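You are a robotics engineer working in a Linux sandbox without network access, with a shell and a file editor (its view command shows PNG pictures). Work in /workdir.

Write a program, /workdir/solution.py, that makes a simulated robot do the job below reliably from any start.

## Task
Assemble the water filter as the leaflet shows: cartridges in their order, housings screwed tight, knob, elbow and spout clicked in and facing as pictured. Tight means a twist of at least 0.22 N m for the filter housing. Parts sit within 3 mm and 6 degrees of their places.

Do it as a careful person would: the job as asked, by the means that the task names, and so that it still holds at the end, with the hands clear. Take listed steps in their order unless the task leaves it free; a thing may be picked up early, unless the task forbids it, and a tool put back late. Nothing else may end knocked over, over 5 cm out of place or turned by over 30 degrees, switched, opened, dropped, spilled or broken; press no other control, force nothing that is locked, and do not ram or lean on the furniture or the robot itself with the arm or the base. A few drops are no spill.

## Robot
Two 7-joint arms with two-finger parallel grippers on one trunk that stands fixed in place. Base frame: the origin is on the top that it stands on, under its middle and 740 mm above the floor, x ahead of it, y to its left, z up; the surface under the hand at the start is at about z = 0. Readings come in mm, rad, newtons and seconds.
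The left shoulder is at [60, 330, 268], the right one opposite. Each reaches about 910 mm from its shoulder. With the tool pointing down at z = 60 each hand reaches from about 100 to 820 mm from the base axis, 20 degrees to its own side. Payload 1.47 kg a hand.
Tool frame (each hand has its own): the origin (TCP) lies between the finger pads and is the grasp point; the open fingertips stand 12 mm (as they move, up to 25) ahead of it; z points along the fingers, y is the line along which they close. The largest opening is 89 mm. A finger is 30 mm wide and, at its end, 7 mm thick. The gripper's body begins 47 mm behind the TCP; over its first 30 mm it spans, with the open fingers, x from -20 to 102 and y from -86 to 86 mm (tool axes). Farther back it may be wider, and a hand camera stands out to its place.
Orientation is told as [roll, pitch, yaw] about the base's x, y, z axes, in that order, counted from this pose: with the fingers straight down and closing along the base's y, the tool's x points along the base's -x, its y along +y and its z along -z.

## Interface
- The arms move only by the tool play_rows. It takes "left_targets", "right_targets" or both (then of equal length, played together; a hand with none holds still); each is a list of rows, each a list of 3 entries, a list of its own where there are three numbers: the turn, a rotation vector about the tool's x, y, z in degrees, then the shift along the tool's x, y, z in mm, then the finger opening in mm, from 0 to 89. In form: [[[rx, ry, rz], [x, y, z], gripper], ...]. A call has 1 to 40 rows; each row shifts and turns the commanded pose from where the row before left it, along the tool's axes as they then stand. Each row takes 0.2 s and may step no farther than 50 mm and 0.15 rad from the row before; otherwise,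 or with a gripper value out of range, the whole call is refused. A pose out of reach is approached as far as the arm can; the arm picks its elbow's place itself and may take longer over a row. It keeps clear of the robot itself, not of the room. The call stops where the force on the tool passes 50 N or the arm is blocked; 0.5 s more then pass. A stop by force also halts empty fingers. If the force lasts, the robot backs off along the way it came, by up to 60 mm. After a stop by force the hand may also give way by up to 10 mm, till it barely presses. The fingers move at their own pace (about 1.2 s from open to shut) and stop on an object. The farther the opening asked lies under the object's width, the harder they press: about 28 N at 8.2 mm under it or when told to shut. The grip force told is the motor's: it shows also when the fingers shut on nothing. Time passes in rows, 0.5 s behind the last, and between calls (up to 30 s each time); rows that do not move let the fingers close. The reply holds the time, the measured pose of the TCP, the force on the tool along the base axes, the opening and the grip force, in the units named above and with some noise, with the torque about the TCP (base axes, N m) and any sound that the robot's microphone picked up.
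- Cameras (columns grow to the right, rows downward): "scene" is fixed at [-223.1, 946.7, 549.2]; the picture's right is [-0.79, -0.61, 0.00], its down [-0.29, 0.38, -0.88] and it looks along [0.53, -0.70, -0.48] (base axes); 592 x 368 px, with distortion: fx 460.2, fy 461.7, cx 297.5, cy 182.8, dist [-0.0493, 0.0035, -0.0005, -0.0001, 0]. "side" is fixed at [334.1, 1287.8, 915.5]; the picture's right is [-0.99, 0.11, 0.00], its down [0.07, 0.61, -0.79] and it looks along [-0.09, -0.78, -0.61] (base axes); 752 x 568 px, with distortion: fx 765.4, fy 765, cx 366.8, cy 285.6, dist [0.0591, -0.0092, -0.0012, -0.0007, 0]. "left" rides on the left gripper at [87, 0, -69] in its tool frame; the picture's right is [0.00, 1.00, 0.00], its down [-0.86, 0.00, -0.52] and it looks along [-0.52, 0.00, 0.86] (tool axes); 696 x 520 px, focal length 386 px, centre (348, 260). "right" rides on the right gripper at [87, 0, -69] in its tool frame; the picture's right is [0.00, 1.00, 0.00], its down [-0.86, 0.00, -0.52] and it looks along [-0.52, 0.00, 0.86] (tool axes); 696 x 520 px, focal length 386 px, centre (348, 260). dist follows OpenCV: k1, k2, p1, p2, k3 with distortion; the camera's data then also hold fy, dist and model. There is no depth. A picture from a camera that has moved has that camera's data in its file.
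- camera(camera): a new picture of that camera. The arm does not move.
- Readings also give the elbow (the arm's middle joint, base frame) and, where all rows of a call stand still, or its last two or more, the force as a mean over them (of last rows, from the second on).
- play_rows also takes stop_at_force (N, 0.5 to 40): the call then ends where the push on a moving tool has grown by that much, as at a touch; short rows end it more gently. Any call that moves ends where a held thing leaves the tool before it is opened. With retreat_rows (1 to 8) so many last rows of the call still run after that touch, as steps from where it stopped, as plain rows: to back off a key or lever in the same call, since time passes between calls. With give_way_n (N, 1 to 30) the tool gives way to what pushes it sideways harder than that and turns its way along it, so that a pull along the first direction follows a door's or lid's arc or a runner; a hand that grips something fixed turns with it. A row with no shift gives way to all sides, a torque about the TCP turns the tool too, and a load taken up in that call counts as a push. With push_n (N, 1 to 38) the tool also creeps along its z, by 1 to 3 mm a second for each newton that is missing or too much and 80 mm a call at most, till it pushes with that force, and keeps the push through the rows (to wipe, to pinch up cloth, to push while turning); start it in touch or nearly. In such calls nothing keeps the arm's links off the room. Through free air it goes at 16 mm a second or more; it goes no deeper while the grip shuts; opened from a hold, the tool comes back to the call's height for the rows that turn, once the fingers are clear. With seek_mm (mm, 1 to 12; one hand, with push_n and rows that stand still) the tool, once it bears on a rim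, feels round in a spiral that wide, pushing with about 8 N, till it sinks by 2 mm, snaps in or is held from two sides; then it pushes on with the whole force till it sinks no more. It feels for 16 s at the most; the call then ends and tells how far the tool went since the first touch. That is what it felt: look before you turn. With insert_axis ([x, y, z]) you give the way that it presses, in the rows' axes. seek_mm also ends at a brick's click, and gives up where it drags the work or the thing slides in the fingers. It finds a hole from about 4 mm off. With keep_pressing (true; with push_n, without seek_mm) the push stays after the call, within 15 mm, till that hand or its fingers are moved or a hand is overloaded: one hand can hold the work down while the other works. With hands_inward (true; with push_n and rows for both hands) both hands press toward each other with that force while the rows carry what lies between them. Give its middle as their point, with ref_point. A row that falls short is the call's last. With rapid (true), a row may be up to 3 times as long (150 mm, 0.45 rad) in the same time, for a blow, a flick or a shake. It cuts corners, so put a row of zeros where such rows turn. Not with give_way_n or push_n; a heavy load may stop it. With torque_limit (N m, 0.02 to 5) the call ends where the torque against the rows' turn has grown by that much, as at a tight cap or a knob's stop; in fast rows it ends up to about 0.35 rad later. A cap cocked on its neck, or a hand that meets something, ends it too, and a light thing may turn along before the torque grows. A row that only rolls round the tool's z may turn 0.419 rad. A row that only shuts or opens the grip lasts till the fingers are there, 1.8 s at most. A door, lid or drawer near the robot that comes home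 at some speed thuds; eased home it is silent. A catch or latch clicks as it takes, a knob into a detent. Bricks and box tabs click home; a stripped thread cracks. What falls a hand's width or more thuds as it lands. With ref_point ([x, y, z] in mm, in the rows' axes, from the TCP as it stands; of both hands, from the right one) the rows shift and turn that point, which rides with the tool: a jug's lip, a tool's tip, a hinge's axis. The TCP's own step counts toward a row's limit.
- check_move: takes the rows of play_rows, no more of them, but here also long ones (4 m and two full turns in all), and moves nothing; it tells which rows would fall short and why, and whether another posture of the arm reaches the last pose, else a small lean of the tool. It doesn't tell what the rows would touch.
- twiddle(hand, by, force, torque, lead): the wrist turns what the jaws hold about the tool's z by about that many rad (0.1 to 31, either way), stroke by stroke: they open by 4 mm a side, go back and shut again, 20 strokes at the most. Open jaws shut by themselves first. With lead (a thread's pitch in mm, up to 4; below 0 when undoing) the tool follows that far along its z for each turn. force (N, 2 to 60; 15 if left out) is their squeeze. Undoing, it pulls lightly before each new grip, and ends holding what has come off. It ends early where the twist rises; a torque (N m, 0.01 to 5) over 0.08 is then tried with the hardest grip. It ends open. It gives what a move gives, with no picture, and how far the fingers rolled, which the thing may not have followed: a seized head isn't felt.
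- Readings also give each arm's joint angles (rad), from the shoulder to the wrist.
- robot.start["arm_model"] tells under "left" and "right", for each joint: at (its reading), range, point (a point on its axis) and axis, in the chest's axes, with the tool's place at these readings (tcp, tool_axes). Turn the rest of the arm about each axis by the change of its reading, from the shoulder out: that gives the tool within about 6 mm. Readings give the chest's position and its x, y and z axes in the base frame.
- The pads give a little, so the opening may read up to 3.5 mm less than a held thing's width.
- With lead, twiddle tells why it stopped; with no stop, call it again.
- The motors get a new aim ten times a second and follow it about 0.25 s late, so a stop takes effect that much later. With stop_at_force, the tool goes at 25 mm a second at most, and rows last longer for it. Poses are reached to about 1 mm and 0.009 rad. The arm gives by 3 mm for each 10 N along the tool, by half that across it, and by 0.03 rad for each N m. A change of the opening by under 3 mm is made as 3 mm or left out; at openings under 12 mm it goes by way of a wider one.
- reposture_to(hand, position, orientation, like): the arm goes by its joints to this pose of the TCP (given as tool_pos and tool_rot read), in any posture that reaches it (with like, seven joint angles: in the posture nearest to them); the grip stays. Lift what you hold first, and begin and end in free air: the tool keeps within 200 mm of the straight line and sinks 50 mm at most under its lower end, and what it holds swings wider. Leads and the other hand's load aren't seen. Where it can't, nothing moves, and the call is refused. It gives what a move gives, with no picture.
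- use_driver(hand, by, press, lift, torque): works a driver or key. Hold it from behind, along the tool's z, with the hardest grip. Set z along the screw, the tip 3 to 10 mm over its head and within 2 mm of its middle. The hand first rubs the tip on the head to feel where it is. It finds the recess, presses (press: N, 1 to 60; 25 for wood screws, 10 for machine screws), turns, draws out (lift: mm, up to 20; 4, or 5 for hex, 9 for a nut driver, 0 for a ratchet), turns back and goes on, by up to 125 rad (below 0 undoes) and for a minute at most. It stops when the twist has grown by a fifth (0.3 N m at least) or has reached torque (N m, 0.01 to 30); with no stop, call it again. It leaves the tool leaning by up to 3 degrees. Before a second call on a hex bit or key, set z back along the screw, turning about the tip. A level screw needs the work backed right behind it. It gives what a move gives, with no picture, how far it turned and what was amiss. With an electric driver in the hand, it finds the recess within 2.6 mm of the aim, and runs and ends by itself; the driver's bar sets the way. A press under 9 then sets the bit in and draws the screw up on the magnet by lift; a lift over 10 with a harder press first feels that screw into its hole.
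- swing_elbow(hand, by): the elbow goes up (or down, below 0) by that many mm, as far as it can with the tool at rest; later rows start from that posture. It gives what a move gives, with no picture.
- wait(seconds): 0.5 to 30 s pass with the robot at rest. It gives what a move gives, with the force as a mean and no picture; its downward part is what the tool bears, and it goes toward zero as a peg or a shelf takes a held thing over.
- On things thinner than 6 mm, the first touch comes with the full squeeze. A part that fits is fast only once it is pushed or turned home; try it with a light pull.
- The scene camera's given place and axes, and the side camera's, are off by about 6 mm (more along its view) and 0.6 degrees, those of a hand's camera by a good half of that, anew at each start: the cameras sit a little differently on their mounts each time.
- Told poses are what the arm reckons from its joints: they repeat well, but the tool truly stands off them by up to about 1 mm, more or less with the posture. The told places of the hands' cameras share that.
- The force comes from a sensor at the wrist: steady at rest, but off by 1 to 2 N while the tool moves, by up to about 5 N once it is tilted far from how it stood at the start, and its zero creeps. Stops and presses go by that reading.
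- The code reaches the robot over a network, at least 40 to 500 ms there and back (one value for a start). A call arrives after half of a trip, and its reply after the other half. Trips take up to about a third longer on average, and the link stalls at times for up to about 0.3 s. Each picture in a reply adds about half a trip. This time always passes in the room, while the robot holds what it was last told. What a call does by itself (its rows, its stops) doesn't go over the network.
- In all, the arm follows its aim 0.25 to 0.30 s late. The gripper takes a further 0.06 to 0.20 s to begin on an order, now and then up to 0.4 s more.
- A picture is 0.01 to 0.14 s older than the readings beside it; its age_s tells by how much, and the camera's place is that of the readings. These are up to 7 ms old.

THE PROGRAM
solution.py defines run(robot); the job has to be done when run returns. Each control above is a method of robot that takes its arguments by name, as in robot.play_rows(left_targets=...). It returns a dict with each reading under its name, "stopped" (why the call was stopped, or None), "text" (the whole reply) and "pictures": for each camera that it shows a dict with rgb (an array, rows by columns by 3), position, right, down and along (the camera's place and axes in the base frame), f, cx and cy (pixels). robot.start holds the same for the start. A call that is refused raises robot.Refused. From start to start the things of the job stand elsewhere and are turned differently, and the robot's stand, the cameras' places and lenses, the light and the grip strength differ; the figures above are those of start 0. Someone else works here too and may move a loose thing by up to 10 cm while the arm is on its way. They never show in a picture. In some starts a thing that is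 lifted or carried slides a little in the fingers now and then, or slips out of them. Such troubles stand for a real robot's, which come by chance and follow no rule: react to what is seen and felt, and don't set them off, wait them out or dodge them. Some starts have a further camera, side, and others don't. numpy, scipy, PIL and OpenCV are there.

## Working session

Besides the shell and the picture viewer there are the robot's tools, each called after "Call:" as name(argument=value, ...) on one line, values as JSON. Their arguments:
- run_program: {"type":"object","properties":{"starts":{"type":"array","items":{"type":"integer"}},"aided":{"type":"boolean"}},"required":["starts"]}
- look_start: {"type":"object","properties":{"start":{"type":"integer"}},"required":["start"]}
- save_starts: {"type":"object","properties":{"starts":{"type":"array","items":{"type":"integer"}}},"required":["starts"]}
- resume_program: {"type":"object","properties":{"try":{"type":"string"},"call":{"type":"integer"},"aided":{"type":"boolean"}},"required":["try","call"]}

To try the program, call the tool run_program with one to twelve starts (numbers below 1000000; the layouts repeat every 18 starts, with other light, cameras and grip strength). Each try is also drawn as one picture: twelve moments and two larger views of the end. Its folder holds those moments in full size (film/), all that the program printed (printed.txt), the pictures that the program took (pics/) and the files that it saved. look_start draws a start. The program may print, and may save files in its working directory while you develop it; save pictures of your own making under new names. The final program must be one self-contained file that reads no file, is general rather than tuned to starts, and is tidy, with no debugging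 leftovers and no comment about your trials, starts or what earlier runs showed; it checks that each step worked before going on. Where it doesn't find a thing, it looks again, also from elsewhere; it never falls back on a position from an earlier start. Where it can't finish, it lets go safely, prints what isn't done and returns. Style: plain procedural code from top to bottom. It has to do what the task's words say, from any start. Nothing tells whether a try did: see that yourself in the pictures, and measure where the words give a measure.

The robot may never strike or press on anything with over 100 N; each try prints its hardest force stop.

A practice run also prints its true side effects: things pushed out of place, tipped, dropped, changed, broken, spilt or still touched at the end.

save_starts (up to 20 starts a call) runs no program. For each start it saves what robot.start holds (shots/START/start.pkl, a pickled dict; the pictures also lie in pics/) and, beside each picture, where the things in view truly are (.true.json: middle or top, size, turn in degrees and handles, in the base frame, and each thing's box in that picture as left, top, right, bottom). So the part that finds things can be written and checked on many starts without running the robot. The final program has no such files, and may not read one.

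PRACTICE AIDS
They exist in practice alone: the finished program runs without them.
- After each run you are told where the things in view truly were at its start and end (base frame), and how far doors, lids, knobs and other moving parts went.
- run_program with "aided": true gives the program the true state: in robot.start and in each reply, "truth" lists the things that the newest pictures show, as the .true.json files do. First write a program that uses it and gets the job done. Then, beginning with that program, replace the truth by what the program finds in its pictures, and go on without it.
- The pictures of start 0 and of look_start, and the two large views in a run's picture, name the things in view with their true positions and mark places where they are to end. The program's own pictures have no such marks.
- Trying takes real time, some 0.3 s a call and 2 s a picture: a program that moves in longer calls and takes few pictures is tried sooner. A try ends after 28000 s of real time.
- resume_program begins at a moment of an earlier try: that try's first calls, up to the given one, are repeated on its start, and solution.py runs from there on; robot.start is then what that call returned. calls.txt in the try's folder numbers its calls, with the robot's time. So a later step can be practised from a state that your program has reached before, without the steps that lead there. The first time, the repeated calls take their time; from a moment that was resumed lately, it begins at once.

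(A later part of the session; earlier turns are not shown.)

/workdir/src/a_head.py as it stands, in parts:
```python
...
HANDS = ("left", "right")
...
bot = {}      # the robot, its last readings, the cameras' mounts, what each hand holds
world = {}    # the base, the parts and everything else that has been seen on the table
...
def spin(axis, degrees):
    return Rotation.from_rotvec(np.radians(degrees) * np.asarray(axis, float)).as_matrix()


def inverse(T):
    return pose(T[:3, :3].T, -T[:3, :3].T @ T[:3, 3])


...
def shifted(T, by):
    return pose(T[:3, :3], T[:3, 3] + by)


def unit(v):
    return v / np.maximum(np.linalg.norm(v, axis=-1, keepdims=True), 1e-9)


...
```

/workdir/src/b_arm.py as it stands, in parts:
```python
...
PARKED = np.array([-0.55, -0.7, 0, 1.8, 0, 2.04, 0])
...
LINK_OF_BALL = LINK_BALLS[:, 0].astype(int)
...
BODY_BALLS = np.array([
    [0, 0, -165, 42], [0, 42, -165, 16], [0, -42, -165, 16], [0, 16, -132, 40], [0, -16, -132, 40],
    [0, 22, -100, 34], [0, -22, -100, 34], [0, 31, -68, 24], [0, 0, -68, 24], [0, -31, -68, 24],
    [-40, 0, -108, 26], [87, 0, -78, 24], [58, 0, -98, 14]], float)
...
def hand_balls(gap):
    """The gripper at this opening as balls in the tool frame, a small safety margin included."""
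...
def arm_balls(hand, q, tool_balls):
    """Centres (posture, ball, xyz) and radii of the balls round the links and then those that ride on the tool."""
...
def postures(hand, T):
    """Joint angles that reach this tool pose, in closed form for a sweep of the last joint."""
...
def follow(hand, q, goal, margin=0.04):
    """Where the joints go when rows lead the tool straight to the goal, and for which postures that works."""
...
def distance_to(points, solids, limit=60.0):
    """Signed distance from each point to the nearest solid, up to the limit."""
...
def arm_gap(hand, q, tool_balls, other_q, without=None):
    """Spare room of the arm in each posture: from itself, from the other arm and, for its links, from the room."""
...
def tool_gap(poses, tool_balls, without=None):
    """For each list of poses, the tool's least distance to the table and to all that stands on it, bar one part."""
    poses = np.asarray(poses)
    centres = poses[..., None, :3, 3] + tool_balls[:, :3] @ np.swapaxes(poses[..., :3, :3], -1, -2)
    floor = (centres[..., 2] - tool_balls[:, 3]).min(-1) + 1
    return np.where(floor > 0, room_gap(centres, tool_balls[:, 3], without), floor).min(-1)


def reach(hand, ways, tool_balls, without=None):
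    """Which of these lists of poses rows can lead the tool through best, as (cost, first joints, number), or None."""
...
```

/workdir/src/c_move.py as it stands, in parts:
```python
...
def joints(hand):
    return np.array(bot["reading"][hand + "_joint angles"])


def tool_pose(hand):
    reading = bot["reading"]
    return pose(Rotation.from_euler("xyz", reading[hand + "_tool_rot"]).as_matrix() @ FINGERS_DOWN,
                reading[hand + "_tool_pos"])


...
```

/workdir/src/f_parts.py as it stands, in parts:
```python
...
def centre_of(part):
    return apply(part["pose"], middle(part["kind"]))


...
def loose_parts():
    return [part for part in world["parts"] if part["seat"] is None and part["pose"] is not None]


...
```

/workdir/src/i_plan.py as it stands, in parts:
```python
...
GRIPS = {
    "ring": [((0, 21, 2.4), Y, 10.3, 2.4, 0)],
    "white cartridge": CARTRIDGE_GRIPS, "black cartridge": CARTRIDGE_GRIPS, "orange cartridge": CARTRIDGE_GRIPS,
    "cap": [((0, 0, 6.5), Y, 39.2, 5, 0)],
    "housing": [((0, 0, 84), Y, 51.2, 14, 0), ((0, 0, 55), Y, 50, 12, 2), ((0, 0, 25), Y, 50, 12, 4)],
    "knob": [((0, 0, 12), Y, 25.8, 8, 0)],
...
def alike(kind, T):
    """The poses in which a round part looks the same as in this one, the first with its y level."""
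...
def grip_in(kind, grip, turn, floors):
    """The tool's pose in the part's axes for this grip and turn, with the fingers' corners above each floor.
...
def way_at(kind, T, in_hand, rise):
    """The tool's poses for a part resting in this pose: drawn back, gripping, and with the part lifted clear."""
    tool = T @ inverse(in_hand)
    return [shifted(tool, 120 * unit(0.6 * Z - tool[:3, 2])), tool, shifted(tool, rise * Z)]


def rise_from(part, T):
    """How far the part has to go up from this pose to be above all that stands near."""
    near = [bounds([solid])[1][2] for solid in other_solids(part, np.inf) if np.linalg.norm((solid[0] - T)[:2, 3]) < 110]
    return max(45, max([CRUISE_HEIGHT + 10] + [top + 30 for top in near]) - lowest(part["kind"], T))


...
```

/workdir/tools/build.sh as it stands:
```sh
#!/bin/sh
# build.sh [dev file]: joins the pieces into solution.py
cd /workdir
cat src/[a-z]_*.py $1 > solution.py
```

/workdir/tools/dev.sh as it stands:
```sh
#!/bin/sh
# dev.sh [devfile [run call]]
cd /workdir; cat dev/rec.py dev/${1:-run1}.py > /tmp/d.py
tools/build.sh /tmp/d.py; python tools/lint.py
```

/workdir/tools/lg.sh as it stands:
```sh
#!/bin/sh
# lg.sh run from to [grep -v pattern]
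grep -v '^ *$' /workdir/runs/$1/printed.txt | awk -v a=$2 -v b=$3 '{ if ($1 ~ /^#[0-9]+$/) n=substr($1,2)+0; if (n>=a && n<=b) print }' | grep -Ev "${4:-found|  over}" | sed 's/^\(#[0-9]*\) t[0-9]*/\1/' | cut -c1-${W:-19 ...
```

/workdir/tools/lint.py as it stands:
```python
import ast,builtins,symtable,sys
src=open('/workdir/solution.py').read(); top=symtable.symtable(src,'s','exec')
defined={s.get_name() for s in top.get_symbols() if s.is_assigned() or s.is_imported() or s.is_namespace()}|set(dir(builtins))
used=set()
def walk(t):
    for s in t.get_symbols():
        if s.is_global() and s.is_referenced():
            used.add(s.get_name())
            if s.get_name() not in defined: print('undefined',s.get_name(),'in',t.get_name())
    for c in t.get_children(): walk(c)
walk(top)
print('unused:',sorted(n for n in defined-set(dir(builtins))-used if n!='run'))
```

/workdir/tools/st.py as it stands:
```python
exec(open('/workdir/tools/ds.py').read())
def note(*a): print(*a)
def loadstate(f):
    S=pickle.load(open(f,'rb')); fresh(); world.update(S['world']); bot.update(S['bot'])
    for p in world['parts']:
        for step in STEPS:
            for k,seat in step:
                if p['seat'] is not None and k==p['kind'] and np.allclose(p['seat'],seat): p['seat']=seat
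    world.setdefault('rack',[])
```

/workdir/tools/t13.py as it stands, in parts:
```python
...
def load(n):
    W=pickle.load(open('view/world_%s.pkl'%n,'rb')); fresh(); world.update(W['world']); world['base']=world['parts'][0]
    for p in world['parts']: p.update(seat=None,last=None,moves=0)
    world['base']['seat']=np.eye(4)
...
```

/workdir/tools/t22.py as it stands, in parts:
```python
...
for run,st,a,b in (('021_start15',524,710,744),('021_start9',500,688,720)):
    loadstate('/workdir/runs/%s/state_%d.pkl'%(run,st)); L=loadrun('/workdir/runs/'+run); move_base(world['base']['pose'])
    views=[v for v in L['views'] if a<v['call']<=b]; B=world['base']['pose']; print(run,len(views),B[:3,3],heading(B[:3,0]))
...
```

```bash
cd /workdir && cat > tools/t23.py <<'E'
exec(open('/workdir/tools/st.py').read())
loadstate('/workdir/runs/025_start6/state_127.pkl')
part=[p for p in loose_parts() if p['kind']=='ring'][0]; print(centre_of(part)); kind='ring'
grip=GRIPS[kind][0]
for hand in HANDS:
  for angle in (0,15,-15,30,-30,45,-45):
    ahead=spin(grip[1],angle)@-Z; turn=np.c_[np.cross(grip[1],ahead),grip[1],ahead]
    in_hand=inverse(grip_in(kind,grip,turn,[])[0]); balls=hand_balls(22); rise=rise_from(part,part['pose'])
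    S=[T for T in alike(kind,part['pose']) if T[2,2]>0]
    ways=np.array([way_at(kind,T,in_hand,rise) for T in S])
    sp=tool_gap(ways,balls,part); n=[[len(postures(hand,w)) for w in way] for way in ways]
    g=[max([arm_gap(hand,postures(hand,way[1]),balls[:len(BODY_BALLS)],PARKED,part).max()] if len(postures(hand,way[1])) else [-99]) for way in ways]
    ok=[bool(reach(hand,[w],balls,part)) for w in ways]
    print(hand,angle,'spare>0',(sp>0).sum(),'ik',(np.min(n,1)>0).sum(),'armgap best',np.round(max(g)),'both',sum((s>0)&(x>0)&(min(m)>0) for s,x,m in zip(sp,g,n)),'reach',sum(ok))
E
python tools/t23.py; cat > dev/x1.py <<'E'
exec(open('/workdir/dev/run1.py').read())
_play = play
def play(hand, rows, **o):
    q0 = joints(hand); ok = _play(hand, rows, **o)
    if "out of reach" in bot["reading"]["text"]:
        print([l for l in bot["reading"]["text"].split("\n") if "reach" in l], q0, joints(hand), tool_pose(hand)[:3, 3])
        print(bot["robot"].check_move(**{hand + "_targets": [[[float(v) for v in t], [float(v) for v in s], 50] for t, s in rows[-3:]]})["text"][:700])
    return ok
MOST_TROUBLES = 0
INSPECT = False
E
tools/dev.sh x1
```

```text
[156.22 372.99  13.53]
left 0 spare>0 9 ik 24 armgap best -0.0 both 0 reach 0
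left 15 spare>0 8 ik 18 armgap best 14.0 both 3 reach 3
left -15 spare>0 13 ik 18 armgap best 20.0 both 8 reach 6
left 30 spare>0 11 ik 19 armgap best 26.0 both 6 reach 5
left -30 spare>0 12 ik 19 armgap best 27.0 both 11 reach 11
left 45 spare>0 13 ik 21 armgap best 27.0 both 11 reach 10
left -45 spare>0 0 ik 22 armgap best 27.0 both 0 reach 0
right 0 spare>0 9 ik 12 armgap best -30.0 both 0 reach 0
right 15 spare>0 8 ik 12 armgap best 6.0 both 2 reach 2
right -15 spare>0 13 ik 12 armgap best 3.0 both 1 reach 0
right 30 spare>0 11 ik 11 armgap best 27.0 both 3 reach 2
right -30 spare>0 12 ik 11 armgap best 27.0 both 3 reach 2
right 45 spare>0 13 ik 11 armgap best 27.0 both 5 reach 3
right -45 spare>0 0 ik 11 armgap best 27.0 both 0 reach 0
undefined note in survey
undefined note in look_again
undefined note in twist
undefined note in take
undefined note in measure_load
undefined note in put_down
undefined note in feel_in
undefined note in put_on_base
undefined note in cartridge_top
undefined note in click_in
undefined note in is_seated
unused: ['INSPECT', 'Spy', 'sys', 'time']
```

Call:
resume_program(try="025_start10", call=214, aided=true)

```text
start 10: the program ran to its end; ended at 411 s after 9 calls; force stops 0; side effects: none; picture: runs/026_start10/film.png
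truly, at the start (base frame, mm): filter base middle [312.0, 169.0, 29.0], turned -92.0 degrees; sealing ring middle [281.0, 432.0, 13.0], turned 74.0 degrees; sediment cartridge middle [533.0, 526.0, 43.0], turned -157.0 degrees; cartridge cap middle [458.0, 226.0, 6.0], turned -105.0 degrees; sealing ring middle [361.0, 410.0, 13.0], turned 74.0 degrees; carbon cartridge middle [159.0, 344.0, 43.0], turned -61.0 degrees; cartridge cap middle [116.0, 167.0, 6.0], turned 21.0 degrees; sealing ring middle [441.0, 387.0, 13.0], turned 74.0 degrees; mineral cartridge middle [190.0, 412.0, 43.0], turned 135.0 degrees; cartridge cap middle [151.0, 51.0, 6.0], turned 0.0 degrees; drip cup middle [483.0, -120.0, 10.0], turned 12.0 degrees; filter housing middle [431.0, 86.0, 26.0], turned 76.0 degrees; filter housing middle [572.0, -178.0, 26.0], turned -108.0 degrees; filter housing middle [147.0, -134.0, 26.0], turned 20.0 degrees; filter spout middle [373.0, -177.0, 88.0], turned -90.0 degrees; inlet elbow middle [152.0, 44.0, 19.0], turned -162.0 degrees
truly, at the end (base frame, mm): filter base middle [312.0, 169.0, 29.0], turned -92.0 degrees; sealing ring middle [329.0, 105.0, 34.0], turned -77.0 degrees; sediment cartridge middle [336.0, 269.0, 75.0], turned -157.0 degrees; cartridge cap middle [458.0, 226.0, 6.0], turned -105.0 degrees; sealing ring middle [335.0, 268.0, 34.0], turned 45.0 degrees; carbon cartridge middle [159.0, 344.0, 43.0], turned -61.0 degrees; cartridge cap middle [116.0, 167.0, 6.0], turned 21.0 degrees; sealing ring middle [333.0, 188.0, 34.0], turned 72.0 degrees; mineral cartridge middle [190.0, 412.0, 43.0], turned 135.0 degrees; cartridge cap middle [151.0, 51.0, 6.0], turned 0.0 degrees; drip cup middle [483.0, -120.0, 10.0], turned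 12.0 degrees; filter housing middle [431.0, 86.0, 26.0], turned 76.0 degrees; filter housing middle [572.0, -178.0, 26.0], turned -108.0 degrees; filter housing middle [147.0, -134.0, 26.0], turned 20.0 degrees; filter spout middle [373.0, -177.0, 88.0], turned -90.0 degrees; inlet elbow middle [152.0, 44.0, 19.0], turned -162.0 degrees
```

```bash
cd /workdir && W=900 tools/lg.sh 026_start10 0 2000
```

```text
resuming /workdir/runs/025_start10/state_214.pkl 0
#215 == MOVE black cartridge left seat 3.38 lean 30>30 [158.4 344.1 42.7] -> [332.0 186.0 32.1]
#218 look_again black cartridge 0.93 [0.0 -0.3 -0.0] 0.16
["left hand out of reach, approached as far as the arm can: row 19 (row 19: the arm would meet the robot's body; short by 4.0 mm and 0.0 rad)"] [ 0.2 -0.7  0.1  2.7 -0.1  1.6 -0.3] [ 0.2 -0.7  0.1  3.  -0.1  1.4 -0.3] [173.1 334.5 107.3]
left hand would fall short: row 1, 2, 3 (row 1: the arm would meet the robot's body; short by 5.0 mm and 0.0 rad; no clear posture reaches the last pose from here; it does with the tool turned by [-0.384, 0.227, 0.262] rad about the base axes)
the left hand was stopped: out of reach
Not in place: black cartridge, orange cartridge, cap, cap, cap, housing, housing, housing, knob, cup, elbow, spout
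#223 END
```

```bash
cd /workdir && cat > tools/t24.py <<'E'
exec(open('/workdir/tools/st.py').read())
def report(hand,q,gap):
    balls=hand_balls(gap); c,r=arm_balls(hand,q,balls); c=c[0]; link=np.r_[LINK_OF_BALL,np.full(len(balls),6)]
    d=distance_to(c,world['fixed'],200.)-r
    print(' q',np.ravel(q),'stand gap by link',{l:round(d[link==l].min()) for l in range(2,7)},'tool ball',d[link==6].argmin())
    G=np.linalg.norm(c[:,None]-c,axis=2)-r[:,None]-r
    print('  pairs',{(a,b):round(G[link==a][:,link==b].min()) for a,b in ((6,0),(6,1),(6,2),(6,3),(5,0),(5,1),(5,2),(4,0),(4,1),(3,0),(3,1))})
for run,st,c,kind in (('025_start10',214,217,'black cartridge'),('025_start5',534,538,'knob')):
    loadstate('/workdir/runs/%s/state_%d.pkl'%(run,st)); L=pickle.load(open('/workdir/runs/%s/log.pkl'%run,'rb'))
    v=[v for v in L['views'] if v['call']==c][0]; print(run,v['tool'][:3,3],v['tool'][:3,2],v['tool'][:3,0])
    T=v['tool']; q=v['joints']['left']; back=unit(0.6*Z-T[:3,2])
    for s in (0,60,110,120):
        q,_=follow('left',q,shifted(T,-s*back)); print(s,shifted(T,-s*back)[:3,3],end=''); report('left',q,v['gap'])
    if kind=='knob':
        for s in (18,120):
            q,_=follow('left',q,shifted(T,-120*back+s*Z)); print('up',s,end=''); report('left',q,v['gap'])
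E
python tools/t24.py
```

```text
025_start10 [197.8 321.3 191.8] [-0.44  0.25 -0.86] [ 0.75 -0.43 -0.5 ]
0 [197.8 321.3 191.8] q [ 0.19 -0.72  0.08  2.74 -0.09  1.62 -0.27] stand gap by link {2: 152, 3: 152, 4: 155, 5: 152, 6: 57} tool ball 14
  pairs {(6, 0): 58, (6, 1): 81, (6, 2): 244, (6, 3): 196, (5, 0): 155, (5, 1): 163, (5, 2): 234, (4, 0): 150, (4, 1): 104, (3, 0): 166, (3, 1): 64}
60 [180.87 330.96 135.05] q [ 0.19 -0.72  0.07  2.91 -0.1   1.45 -0.26] stand gap by link {2: 152, 3: 152, 4: 155, 5: 152, 6: 39} tool ball 14
  pairs {(6, 0): 40, (6, 1): 89, (6, 2): 255, (6, 3): 205, (5, 0): 106, (5, 1): 117, (5, 2): 218, (4, 0): 110, (4, 1): 74, (3, 0): 139, (3, 1): 60}
110 [166.77 339.01  87.77] q [ 0.17 -0.66  0.06  3.04 -0.12  1.27 -0.25] stand gap by link {2: 152, 3: 152, 4: 154, 5: 128, 6: 24} tool ball 14
  pairs {(6, 0): 27, (6, 1): 97, (6, 2): 270, (6, 3): 213, (5, 0): 69, (5, 1): 84, (5, 2): 207, (4, 0): 81, (4, 1): 52, (3, 0): 119, (3, 1): 51}
120 [163.94 340.62  78.31] q [ 0.17 -0.64  0.06  3.06 -0.12  1.23 -0.25] stand gap by link {2: 152, 3: 152, 4: 145, 5: 122, 6: 21} tool ball 14
  pairs {(6, 0): 22, (6, 1): 98, (6, 2): 274, (6, 3): 215, (5, 0): 62, (5, 1): 78, (5, 2): 205, (4, 0): 76, (4, 1): 48, (3, 0): 116, (3, 1): 49}
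025_start5 [192.3 385.1 145.2] [-0.43 -0.25 -0.87] [ 0.75  0.43 -0.5 ]
0 [192.3 385.1 145.2] q [-0.38 -0.59 -0.07  2.81  0.01  1.45  0.09] stand gap by link {2: 152, 3: 152, 4: 155, 5: 152, 6: 70} tool ball 44
  pairs {(6, 0): 72, (6, 1): 108, (6, 2): 261, (6, 3): 206, (5, 0): 139, (5, 1): 159, (5, 2): 228, (4, 0): 133, (4, 1): 93, (3, 0): 156, (3, 1): 64}
60 [175.51 375.41  88.42] q [-0.38 -0.53 -0.07  2.95  0.01  1.24  0.09] stand gap by link {2: 152, 3: 152, 4: 155, 5: 152, 6: 51} tool ball 44
  pairs {(6, 0): 53, (6, 1): 103, (6, 2): 278, (6, 3): 214, (5, 0): 95, (5, 1): 119, (5, 2): 215, (4, 0): 98, (4, 1): 67, (3, 0): 133, (3, 1): 58}
110 [161.53 367.33  41.1 ] q [-0.37 -0.4  -0.08  3.05  0.02  1.01  0.08] stand gap by link {2: 152, 3: 152, 4: 119, 5: 110, 6: 22} tool ball 44
  pairs {(6, 0): 36, (6, 1): 113, (6, 2): 298, (6, 3): 221, (5, 0): 67, (5, 1): 93, (5, 2): 207, (4, 0): 76, (4, 1): 50, (3, 0): 118, (3, 1): 50}
120 [158.73 365.72  31.63] q [-0.37 -0.36 -0.08  3.06  0.02  0.96  0.07] stand gap by link {2: 152, 3: 152, 4: 111, 5: 101, 6: 14} tool ball 44
  pairs {(6, 0): 35, (6, 1): 117, (6, 2): 301, (6, 3): 221, (5, 0): 63, (5, 1): 89, (5, 2): 206, (4, 0): 72, (4, 1): 48, (3, 0): 116, (3, 1): 48}
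up 18 q [-0.37 -0.46 -0.07  3.05  0.02  1.07  0.08] stand gap by link {2: 152, 3: 152, 4: 122, 5: 113, 6: 26} tool ball 44
  pairs {(6, 0): 31, (6, 1): 106, (6, 2): 292, (6, 3): 219, (5, 0): 66, (5, 1): 91, (5, 2): 206, (4, 0): 74, (4, 1): 49, (3, 0): 117, (3, 1): 49}
up 120 q [-0.38 -0.8  -0.06  2.9   0.01  1.56  0.11] stand gap by link {2: 152, 3: 152, 4: 155, 5: 152, 6: 31} tool ball 44
  pairs {(6, 0): 32, (6, 1): 73, (6, 2): 239, (6, 3): 200, (5, 0): 111, (5, 1): 133, (5, 2): 220, (4, 0): 111, (4, 1): 77, (3, 0): 141, (3, 1): 61}
```

```bash
cd /workdir && ls && wc -l src/* && cat src/a_head* src/b_arm* src/c_move*
```

```text
dev
pics
runs
shots
solution.py
src
start0
tools
view
   61 src/a_head.py
  255 src/b_arm.py
  169 src/c_move.py
   61 src/d_look.py
  159 src/e_fit.py
  100 src/f_parts.py
  249 src/g_find.py
  165 src/h_survey.py
  152 src/i_plan.py
  270 src/j_work.py
  262 src/k_main.py
 1903 total
"""Assembles the water filter as its leaflet shows. Lengths are in mm, angles in degrees (joints in rad)."""
import warnings
from itertools import chain, islice, product

import cv2
import numpy as np
from scipy import ndimage
from scipy.spatial.transform import Rotation

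cv2.setNumThreads(1)
warnings.filterwarnings("ignore", "Gimbal lock")
HANDS = ("left", "right")
X, Y, Z = np.eye(3)
bot = {}      # the robot, its last readings, the cameras' mounts, what each hand holds
world = {}    # the base, the parts and everything else that has been seen on the table


class Trouble(Exception):
    """A step did not work out and has to be begun again from a fresh look."""


# ---------------------------------------------------------------- poses

def pose(turn=None, place=(0, 0, 0)):
    T = np.eye(4)
    T[:3, :3] = np.eye(3) if turn is None else turn
    T[:3, 3] = place
    return T


def spin(axis, degrees):
    return Rotation.from_rotvec(np.radians(degrees) * np.asarray(axis, float)).as_matrix()


def inverse(T):
    return pose(T[:3, :3].T, -T[:3, :3].T @ T[:3, 3])


def apply(T, points):
    return np.asarray(points, float) @ T[:3, :3].T + T[:3, 3]


def shifted(T, by):
    return pose(T[:3, :3], T[:3, 3] + by)


def unit(v):
    return v / np.maximum(np.linalg.norm(v, axis=-1, keepdims=True), 1e-9)


def heading(v):
    return np.degrees(np.arctan2(v[1], v[0]))


FINGERS_DOWN = np.diag([-1.0, 1, -1])


def tool_turn(yaw, pitch=0):
    return spin(Z, yaw) @ spin(Y, pitch) @ FINGERS_DOWN


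# ---------------------------------------------------------------- the arms

UPPER_ARM, FOREARM, WRIST = np.array([[52.5, 0, 293], [-77.5, 0, 342.5], [-76, 0, 246.7]])
TOOL_FLIP = np.diag([-1.0, -1, 1])
JOINT_SIGN = {"left": np.array([-1, 1, -1, 1, -1, 1, -1.0]), "right": np.ones(7)}
SIDE = {"left": 1, "right": -1}
JOINT_LOW = np.array([-3.054, -1.5, -3.054, -0.052, -3.054, -1.658, -3.054])
JOINT_HIGH = np.array([3.054, 2.059, 3.054, 3.159, 3.054, 3.106, 3.054])
PARKED = np.array([-0.55, -0.7, 0, 1.8, 0, 2.04, 0])
# Balls that cover the left arm's links (link, x, y, z, radius); the right arm is its mirror image.
LINK_BALLS = np.array([
    [0, 0, 0, -220, 47], [0, 0, 0, -165, 47], [0, 0, 0, -110, 47], [0, 0, 0, -55, 47], [0, 0, 0, 0, 52],
    [0, 0, -45, 0, 52], [1, 0, -90, 0, 50], [1, 0, -90, 55, 48], [1, 0, -90, 110, 50], [1, 0, -45, 110, 50],
    [1, 0, 0, 110, 52], [1, 0, 0, 165, 47], [2, 0, 0, 215, 48], [2, 25, -20, 255, 48], [2, 52, -20, 293, 48],
    [2, 52, 25, 293, 48], [3, 0, 75, 0, 46], [3, -38, 70, 45, 46], [3, -77, 50, 90, 46], [3, -77, 0, 90, 48],
    [3, -77, 0, 140, 45], [4, 0, 0, -155, 45], [4, 0, 25, -115, 42], [4, 0, 60, -80, 40], [4, 0, 62, -40, 40],
    [4, 0, 58, 0, 44], [5, 0, -10, 0, 48], [5, -38, 0, -5, 46], [5, -76, 0, -10, 48], [5, -76, 0, 40, 45]], float)
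LINK_OF_BALL = LINK_BALLS[:, 0].astype(int)
# Balls that cover the gripper's body and its camera (x, y, z, radius in the tool frame).
BODY_BALLS = np.array([
    [0, 0, -165, 42], [0, 42, -165, 16], [0, -42, -165, 16], [0, 16, -132, 40], [0, -16, -132, 40],
    [0, 22, -100, 34], [0, -22, -100, 34], [0, 31, -68, 24], [0, 0, -68, 24], [0, -31, -68, 24],
    [-40, 0, -108, 26], [87, 0, -78, 24], [58, 0, -98, 14]], float)


def fingertip(gap):
    """How far the fingertips stand ahead of the tool's origin."""
    return float(np.interp(gap, [0, 8, 17, 30, 40, 52, 70, 89], [24.6, 25.3, 25.4, 25.1, 24.4, 22.9, 19, 12.3]))


def hand_balls(gap):
    """The gripper at this opening as balls in the tool frame, a small safety margin included."""
    pad = [[x, y, 2, 2] for x in (-15, -7.5, 0, 7.5, 15) for y in (0, 6.5)]
    pad += [[x, y, back, 2.5] for back in (11, 25, 40) for x, y in ((-15, 3), (15, 3), (-8, 13), (8, 13), (0, 0))]
    links = [[x, y, back, 15] for x in (-6, 6) for y, back in ((8, 50), (24, 60), (38, 73))]
    one = np.array(pad + links) * [1, 1, -1, 1] + [0, gap / 2, fingertip(gap), 0]
    return np.vstack([BODY_BALLS + [0, 0, 0, 4], one, one * [1, -1, 1, 1]])


def axis_turns(angle, about):
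    i, j = ((0, 1), (2, 0))[about == "y"]
    M = np.zeros(np.shape(angle) + (3, 3))
    M[..., 3 - i - j, 3 - i - j] = 1
    M[..., i, i] = M[..., j, j] = np.cos(angle)
    M[..., j, i] = np.sin(angle)
    M[..., i, j] = -np.sin(angle)
    return M


def link_frames(hand, q):
    """Axes and origins of the six links and the tool, for each row of joint angles."""
    q = np.atleast_2d(q) * JOINT_SIGN[hand]
    turns = [axis_turns(q[:, 0], "z")]
    for k in range(1, 7):
        turns.append(turns[-1] @ axis_turns(q[:, k], "zy"[k % 2]))
    shoulder = np.broadcast_to(bot["shoulder"][hand], (len(q), 3))
    elbow = shoulder + turns[2] @ UPPER_ARM
    wrist = elbow + turns[3] @ FOREARM
    origins = [shoulder, shoulder, shoulder, elbow, wrist, wrist, wrist + turns[5] @ WRIST]
    return np.stack(turns[:6] + [turns[6] @ TOOL_FLIP], 1), np.stack(origins, 1)


def tool_at(hand, q):
    turns, origins = link_frames(hand, q)
    return pose(turns[0, 6], origins[0, 6])


def arm_balls(hand, q, tool_balls):
    """Centres (posture, ball, xyz) and radii of the balls round the links and then those that ride on the tool."""
    turns, origins = link_frames(hand, q)
    local = LINK_BALLS[:, 1:4] * [1, SIDE[hand], 1]
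    links = origins[:, LINK_OF_BALL] + np.einsum("nbij,bj->nbi", turns[:, LINK_OF_BALL], local)
    tool = origins[:, 6:] + tool_balls[:, :3] @ turns[:, 6].transpose(0, 2, 1)
    return np.concatenate([links, tool], 1), np.r_[LINK_BALLS[:, 4], tool_balls[:, 3]]


def postures(hand, T):
    """Joint angles that reach this tool pose, in closed form for a sweep of the last joint."""
    q7 = np.radians(np.arange(-165, 166, 5.0))
    R6 = T[:3, :3] @ TOOL_FLIP @ axis_turns(-q7, "z")
    span = T[:3, 3] - R6 @ WRIST - bot["shoulder"][hand]
    a, b = np.linalg.norm(UPPER_ARM), np.linalg.norm(FOREARM)
    bend = ((span ** 2).sum(1) - a * a - b * b) / (2 * a * b)
    q4 = np.arctan2(*UPPER_ARM[::2]) - np.arctan2(*FOREARM[::2]) + np.arccos(np.clip(bend, -1, 1))
    in4 = axis_turns(-q4, "y") @ UPPER_ARM + FOREARM
    in6 = np.einsum("nji,nj->ni", R6, span)
    rest = in4[:, 0] ** 2 - in6[:, 1] ** 2
    found = []
    for wrist_side in (1, -1):
        x = wrist_side * np.sqrt(np.maximum(rest, 0))
        q6 = np.arctan2(x, in4[:, 2]) - np.arctan2(in6[:, 0], in6[:, 2])
        q5 = np.arctan2(0, in4[:, 0]) - np.arctan2(in6[:, 1], x)
        M = R6 @ axis_turns(-q6, "y") @ axis_turns(-q5, "z") @ axis_turns(-q4, "y")
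        for s in (1, -1):
            q = np.c_[np.arctan2(s * M[:, 1, 2], s * M[:, 0, 2]), s * np.arccos(np.clip(M[:, 2, 2], -1, 1)),
                      np.arctan2(s * M[:, 2, 1], -s * M[:, 2, 0]), q4, q5, q6, q7]
            q = ((q + np.pi) % (2 * np.pi) - np.pi) * JOINT_SIGN[hand]
            found.append(q[(abs(bend) < 0.985) & (rest > 0) & (joint_room(q) > 0.06)])
    return np.vstack(found)


def joint_room(q):
    return np.minimum(q - JOINT_LOW, JOINT_HIGH - q).min(-1)


def follow(hand, q, goal, margin=0.04):
    """Where the joints go when rows lead the tool straight to the goal, and for which postures that works."""
    q = np.array(np.atleast_2d(q))
    fine = np.ones(len(q), bool)
    for share in (1 / 3, 1 / 2, 1, 1, 1):
        turns, origins = link_frames(hand, q)
        axes = np.stack([turns[:, k, :, 2 - k % 2] for k in range(7)], 1) * JOINT_SIGN[hand][:, None]
        J = np.concatenate([np.cross(axes, origins[:, 6:] - origins), 200 * axes], 2).transpose(0, 2, 1)
        twist = Rotation.from_matrix(goal[..., :3, :3] @ turns[:, 6].transpose(0, 2, 1)).as_rotvec()
        error = np.c_[goal[..., :3, 3] - origins[:, 6], 200 * twist]
        pull = np.linalg.solve(J @ J.transpose(0, 2, 1) + 25 * np.eye(6), share * error[..., None])
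        step = (J.transpose(0, 2, 1) @ pull)[..., 0]
        q += step
        fine &= (joint_room(q) > margin) & (abs(step).max(1) < 0.6)
    return q, fine & (abs(error).max(1) < 1)


# ---------------------------------------------------------------- solids and free space

MAP_CORNER, MAP_SHAPE, FIELD_CELL = np.array([-200, -1000]), (130, 270, 42), 8.0
CRUISE_HEIGHT = 110


def rod(a, b, radius, paint=None, bore=0):
    """A cylinder or tube from a to b, as (pose, half sizes, bore, paint). A block has None for its bore."""
    a, b = np.array(a, float), np.array(b, float)
    z = unit(b - a)
    x = unit(np.cross(Y if abs(z[1]) < 0.9 else X, z))
    half = np.array([radius, radius, np.linalg.norm(b - a) / 2])
    return pose(np.c_[x, np.cross(z, x), z], (a + b) / 2), half, bore, paint


def post(bottom, top, radius, paint=None, bore=0, at=(0, 0)):
    return rod([*at, bottom], [*at, top], radius, paint, bore)


def block(low, high, paint=None):
    low, high = np.array(low, float), np.array(high, float)
    return pose(None, (low + high) / 2), (high - low) / 2, None, paint


def placed(solids, T):
    return [(T @ own, *rest) for own, *rest in solids]


def distance_to(points, solids, limit=60.0):
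    """Signed distance from each point to the nearest solid, up to the limit."""
    nearest = np.full(len(points), limit)
    low, high = points.min(0) - limit, points.max(0) + limit
    for T, half, bore, _ in solids:
        extent = abs(T[:3, :3]) @ half
        if (T[:3, 3] + extent < low).any() or (T[:3, 3] - extent > high).any():
            continue
        local = abs((points - T[:3, 3]) @ T[:3, :3])
        over = local - half
        if bore is not None:
            radius = np.hypot(local[:, 0], local[:, 1])
            over = np.c_[np.maximum(radius - half[0], bore - radius if bore else -np.inf), over[:, 2]]
        gap = np.sqrt((np.maximum(over, 0) ** 2).sum(1)) + np.minimum(over.max(1), 0)
        np.minimum(nearest, gap, out=nearest)
    return nearest


def stand_solids():
    """The robot's mast and the feet of its arms."""
    solids = [post(0, 48, 54), post(0, 85, 30), block([-115, -30, 80], [84, 30, 104]),
              rod([-20, 0, 100], [-180, 0, 1000], 30)]
    for x, y, _ in bot["shoulder"].values():
        solids += [post(0, 14, 64, at=(x, y)), post(0, 190, 46, at=(x, y)), block([x - 90, y - 30, 0], [x, y + 30, 65])]
    return solids


def room_gap(centres, radii, without=None):
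    """For each set of balls, its least distance to the table and to all that stands on it, bar one part."""
    points = centres.reshape(-1, 3)
    solids = world["fixed"] + [s for part in world["parts"] if part is not without for s in solids_of(part)]
    gap = np.minimum(distance_to(points, solids, 90.0), clutter_distance(points))
    gap = np.minimum(gap, np.minimum(points[:, :2] - world["walls"][0], world["walls"][1] - points[:, :2]).min(1))
    return (gap.reshape(centres.shape[:-1]) - radii).min(-1)


def clutter_distance(points):
    cells = (points - [*MAP_CORNER, 0]) / FIELD_CELL - 0.5
    gap = ndimage.map_coordinates(world["field"], cells.T, order=1, mode="nearest")
    return gap + np.maximum(0, points[:, 2] - FIELD_CELL * world["field"].shape[2])


def ball_gap(centres, radii, others, other_radii):
    square = (centres ** 2).sum(-1)[..., None] + (others ** 2).sum(-1)[..., None, :] - 2 * centres @ np.swapaxes(others, -1, -2)
    return (np.sqrt(np.maximum(square, 0)) - radii[:, None] - other_radii).min((-1, -2))


def other_hand(hand):
    return HANDS[1 - HANDS.index(hand)]


def arm_gap(hand, q, tool_balls, other_q, without=None):
    """Spare room of the arm in each posture: from itself, from the other arm and, for its links, from the room."""
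    centres, radii = arm_balls(hand, q, tool_balls)
    link = np.r_[LINK_OF_BALL, np.full(len(tool_balls), 6)]
    others, other_radii = arm_balls(other_hand(hand), other_q, hand_balls(89)[::2])
    gap = ball_gap(centres[:, link > 0], radii[link > 0], others[0], other_radii) - 15
    for far, near, margin in ((link == 6, link <= 2, 20), ((link == 4) | (link == 5), link <= 1, 6),
                              (link == 6, (link == 3) | (np.arange(len(link)) == 21), 0), (link == 3, link == 0, 0)):
        gap = np.minimum(gap, ball_gap(centres[:, far], radii[far], centres[:, near], radii[near]) - margin)
    moving = (link >= 2) & (link <= 5)
    floor = (centres[:, moving, 2] - radii[moving]).min(1)
    return np.minimum(gap, np.minimum(room_gap(centres[:, moving], radii[moving], without), floor) - 15)


def tool_gap(poses, tool_balls, without=None):
    """For each list of poses, the tool's least distance to the table and to all that stands on it, bar one part."""
    poses = np.asarray(poses)
    centres = poses[..., None, :3, 3] + tool_balls[:, :3] @ np.swapaxes(poses[..., :3, :3], -1, -2)
    floor = (centres[..., 2] - tool_balls[:, 3]).min(-1) + 1
    return np.where(floor > 0, room_gap(centres, tool_balls[:, 3], without), floor).min(-1)


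def reach(hand, ways, tool_balls, without=None):
    """Which of these lists of poses rows can lead the tool through best, as (cost, first joints, number), or None."""
    ways = np.array(ways)
    between = ways[:, 1:].copy()
    between[..., 3] = (ways[:, 1:, :, 3] + ways[:, :-1, :, 3]) / 2
    spare = tool_gap(np.concatenate([ways, between], 1), tool_balls, without)
    found = [(k, postures(hand, ways[k, 0])) for k in np.flatnonzero(spare > 0)]
    if not sum(len(q) for _, q in found):
        return None
    number, q = np.concatenate([np.full(len(q), k) for k, q in found]), np.vstack([q for _, q in found])
    awkward = (0.6 * q[:, 2] ** 2 + 0.3 * q[:, 4] ** 2 + 0.2 * q[:, 0] ** 2 + 6 * np.maximum(0, 0.35 - joint_room(q))
               + 2 * np.maximum(0, 0.35 - abs(q[:, 5])) + 2 * np.maximum(0, 1.4 - q[:, 3])
               + np.maximum(0, 420 - link_frames(hand, q)[1][:, 3, 2]) / 150)
    tight = np.maximum(0, 14 - spare) / 5 + world["chance"].uniform(0, world["unrest"], len(ways))
    costs = awkward + 0.05 * ((q - joints(hand)) ** 2).sum(1) + tight[number]
    best = None
    for batch in np.array_split(np.argsort(costs), len(q) // 60 + 1)[:12]:
        if best and costs[batch[0]] > best[0] - 0.3:
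            break
        gap = arm_gap(hand, q[batch], tool_balls[:len(BODY_BALLS)], PARKED, without)
        batch, gap = batch[gap > 0], gap[gap > 0]
        now, cost = q[batch], costs[batch]
        for step in range(1, ways.shape[1] if len(batch) else 0):
            now, fine = follow(hand, now, ways[number[batch], step])
            gap = np.minimum(gap, arm_gap(hand, now, tool_balls[:len(BODY_BALLS)], PARKED, without))
            cost = np.where(fine & (gap > 0), cost + 3 * np.maximum(0, 0.25 - joint_room(now)), np.inf)
        cost = cost + np.maximum(0, 25 - gap) / 10
        if cost.min(initial=np.inf) < (best[0] if best else np.inf):
            best = cost.min(), q[batch[cost.argmin()]], number[batch[cost.argmin()]]
    return best


# ---------------------------------------------------------------- moving

def joints(hand):
    return np.array(bot["reading"][hand + "_joint angles"])


def tool_pose(hand):
    reading = bot["reading"]
    return pose(Rotation.from_euler("xyz", reading[hand + "_tool_rot"]).as_matrix() @ FINGERS_DOWN,
                reading[hand + "_tool_pos"])


def opening(hand):
    return bot["reading"][hand + "_finger_gap"]


def heard(*sounds):
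    return any(sound in line for line in bot["reading"]["text"].split("\n") if line.startswith("heard") for sound in sounds)


def play(hand, rows, **options):
    """Plays (turn, shift) rows at the present opening. Tells whether they ran to their end."""
    rows = [[[float(v) for v in turn], [float(v) for v in shift], float(bot["grip"][hand])] for turn, shift in rows]
    for first in range(0, len(rows), 40):
        bot["reading"] = bot["robot"].play_rows(**{hand + "_targets": rows[first:first + 40]}, **options)
        if bot["reading"]["stopped"] or "out of reach" in bot["reading"]["text"]:
            return False
    return True


def still(count=1):
    return [(np.zeros(3), np.zeros(3))] * count


def straight_rows(start, goal, step):
    turn = Rotation.from_matrix(start[:3, :3].T @ goal[:3, :3]).as_rotvec()
    shift = start[:3, :3].T @ (goal[:3, 3] - start[:3, 3])
    count = int(max(1, np.ceil(np.linalg.norm(shift) / step), np.ceil(np.linalg.norm(turn) / 0.12)))
    return [(np.degrees(turn / count), Rotation.from_rotvec(-turn * k / count).apply(shift / count)) for k in range(count)]


def move(hand, goal, step=30, touch=None):
    """Moves straight to the goal. With touch (N), ends at that push and tells whether it came."""
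    rows = straight_rows(tool_pose(hand), goal, step)
    if play(hand, rows, stop_at_force=touch) if touch else play(hand, rows + still()):
        return False
    reason = bot["reading"]["stopped"] or "out of reach"
    if not touch or "as much as was asked" not in reason:
        raise Trouble(f"the {hand} hand was stopped: {reason}")
    return True


def nudge(hand, by, step=30, touch=None):
    return move(hand, shifted(tool_pose(hand), by), step, touch)


def set_grip(hand, gap):
    if gap != bot["grip"][hand]:
        bot["grip"][hand] = gap
        play(hand, still())


def riding_balls(hand):
    """The gripper and what it holds."""
    balls = hand_balls(opening(hand))
    part = bot["held"][hand]
    return balls if part is None else np.vstack([balls, load_balls(part["kind"], part["in_hand"])])


def posture_gaps(hand, q, balls):
    """For each posture, the spare room of the arm and that of the tool, and the tool's height."""
    centres, radii = arm_balls(hand, q, balls)
    centres, radii = centres[:, len(LINK_BALLS):], radii[len(LINK_BALLS):]
    return np.c_[arm_gap(hand, q, balls, joints(other_hand(hand)), bot["held"][hand]),
                 room_gap(centres, radii, bot["held"][hand]), (centres[..., 2] - radii).min(1)]


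def route_to(hand, goal_q):
    """A clear way to a posture, as the postures between which the joints go straight; None if none is found."""
    ends, balls, chance = np.array([joints(hand), goal_q]), riding_balls(hand), world["chance"]
    end_gaps, end_places = posture_gaps(hand, ends, balls), link_frames(hand, ends)[1][:, 6]

    def clear_up_to(a, b):
        """How far from a toward b there is room to spare. Near the ends, no more room is asked for than there is."""
        q = np.linspace(a, b, 3 + int(abs(b - a).max() / 0.04))
        away = np.linalg.norm(link_frames(hand, q)[1][:, 6:] - end_places, axis=2)
        needed = (end_gaps - 3 + np.maximum(away - 40, 0)[..., None] * [0.03, 0.08, 0.15]).min(1)
        fine = (posture_gaps(hand, q, balls) > np.minimum(needed, [8, 30, CRUISE_HEIGHT + 10])).all(1)
        return b if fine.all() else q[max(fine.argmin() - 2, 0)]

    def grow(tree, aim):
        """Adds to a list of ways one that goes on from the nearest of them toward the aim, and gives it."""
        way = min(tree, key=lambda way: ((way[-1] - aim) ** 2 * [3, 3, 2, 2, 1, 1, 0.3]).sum())
        reached = clear_up_to(way[-1], aim)
        if reached is aim or abs(reached - way[-1]).max() > 0.05:
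            tree.append(way + [reached])
            return tree[-1]
        return way

    trees = [[[q]] for q in ends]
    for turn in range(700):
        side = turn % 2
        if turn == 0:
            aim = goal_q
        elif turn < 7:
            aim = follow(hand, ends[side], shifted(tool_at(hand, ends[side]), 60 * ((turn + 1) // 2) * Z))[0][0]
        else:
            aim = ends[side] + chance.uniform() ** 2 * (ends[1 - side] - ends[side]) + chance.normal(size=7) * chance.uniform(0.1, 0.9)
        if turn and (joint_room(aim) < 0.1 or link_frames(hand, aim)[1][0, 4:, 0].min() < -200):
            continue
        ways = [grow(trees[side], aim)]
        ways.append(grow(trees[1 - side], ways[0][-1]))
        if ways[0][-1] is ways[1][-1]:
            stops, route = ways[side] + ways[1 - side][-2::-1], []
            while len(stops) > 1:
                stops = stops[next(k for k in range(len(stops) - 1, 0, -1) if k == 1 or clear_up_to(stops[0], stops[k]) is stops[k]):]
                route.append(stops[0])
            return route
    return None


def swing(hand, q, goal=None, halvings=2):
    """Goes straight by the joints to this posture, in halves where the tool strays far from a line or the robot refuses.

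    Tells whether it got there.
    """
    start = joints(hand)
    places = link_frames(hand, np.linspace(start, q, 9))[1][:, 6]
    stray = np.linalg.norm(places - np.linspace(places[0], places[-1], 9), axis=1).max()
    if stray > 130 or places[:, 2].min() < min(places[0, 2], places[-1, 2]) - 35:
        return swing(hand, (start + q) / 2) and swing(hand, q, goal)
    goal = tool_at(hand, q) if goal is None else goal
    angles = Rotation.from_matrix(goal[:3, :3] @ FINGERS_DOWN).as_euler("xyz")
    try:
        bot["reading"] = bot["robot"].reposture_to(hand=hand, position=goal[:3, 3].tolist(), orientation=angles.tolist(),
                                                   like=q.tolist())
    except bot["robot"].Refused:
        return halvings > 0 and swing(hand, (start + q) / 2, None, halvings - 1) and swing(hand, q, goal, halvings - 1)
    if bot["reading"]["stopped"]:
        raise Trouble(f"the {hand} arm was stopped: {bot['reading']['stopped']}")
    return abs(joints(hand) - q).max() < 0.4


def travel(hand, q, goal=None):
    """Brings the arm to a posture by a clear way. Tells whether it got there."""
    for attempt in range(4):
        route = route_to(hand, q)
        if route is None:
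            return False
        if all(swing(hand, via) for via in route[:-1]) and swing(hand, q, goal):
            return True
    return False


def is_parked(hand):
    return abs(joints(hand) - PARKED).max() < 0.15


def park(hand):
    return is_parked(hand) or travel(hand, PARKED)


def bring(hand, q, goal):
    """Parks the other arm and brings this one to the goal."""
    if not park(other_hand(hand)) and not (park(hand) and park(other_hand(hand))):
        raise Trouble("the arms are in each other's way")
    return travel(hand, q, goal)
```

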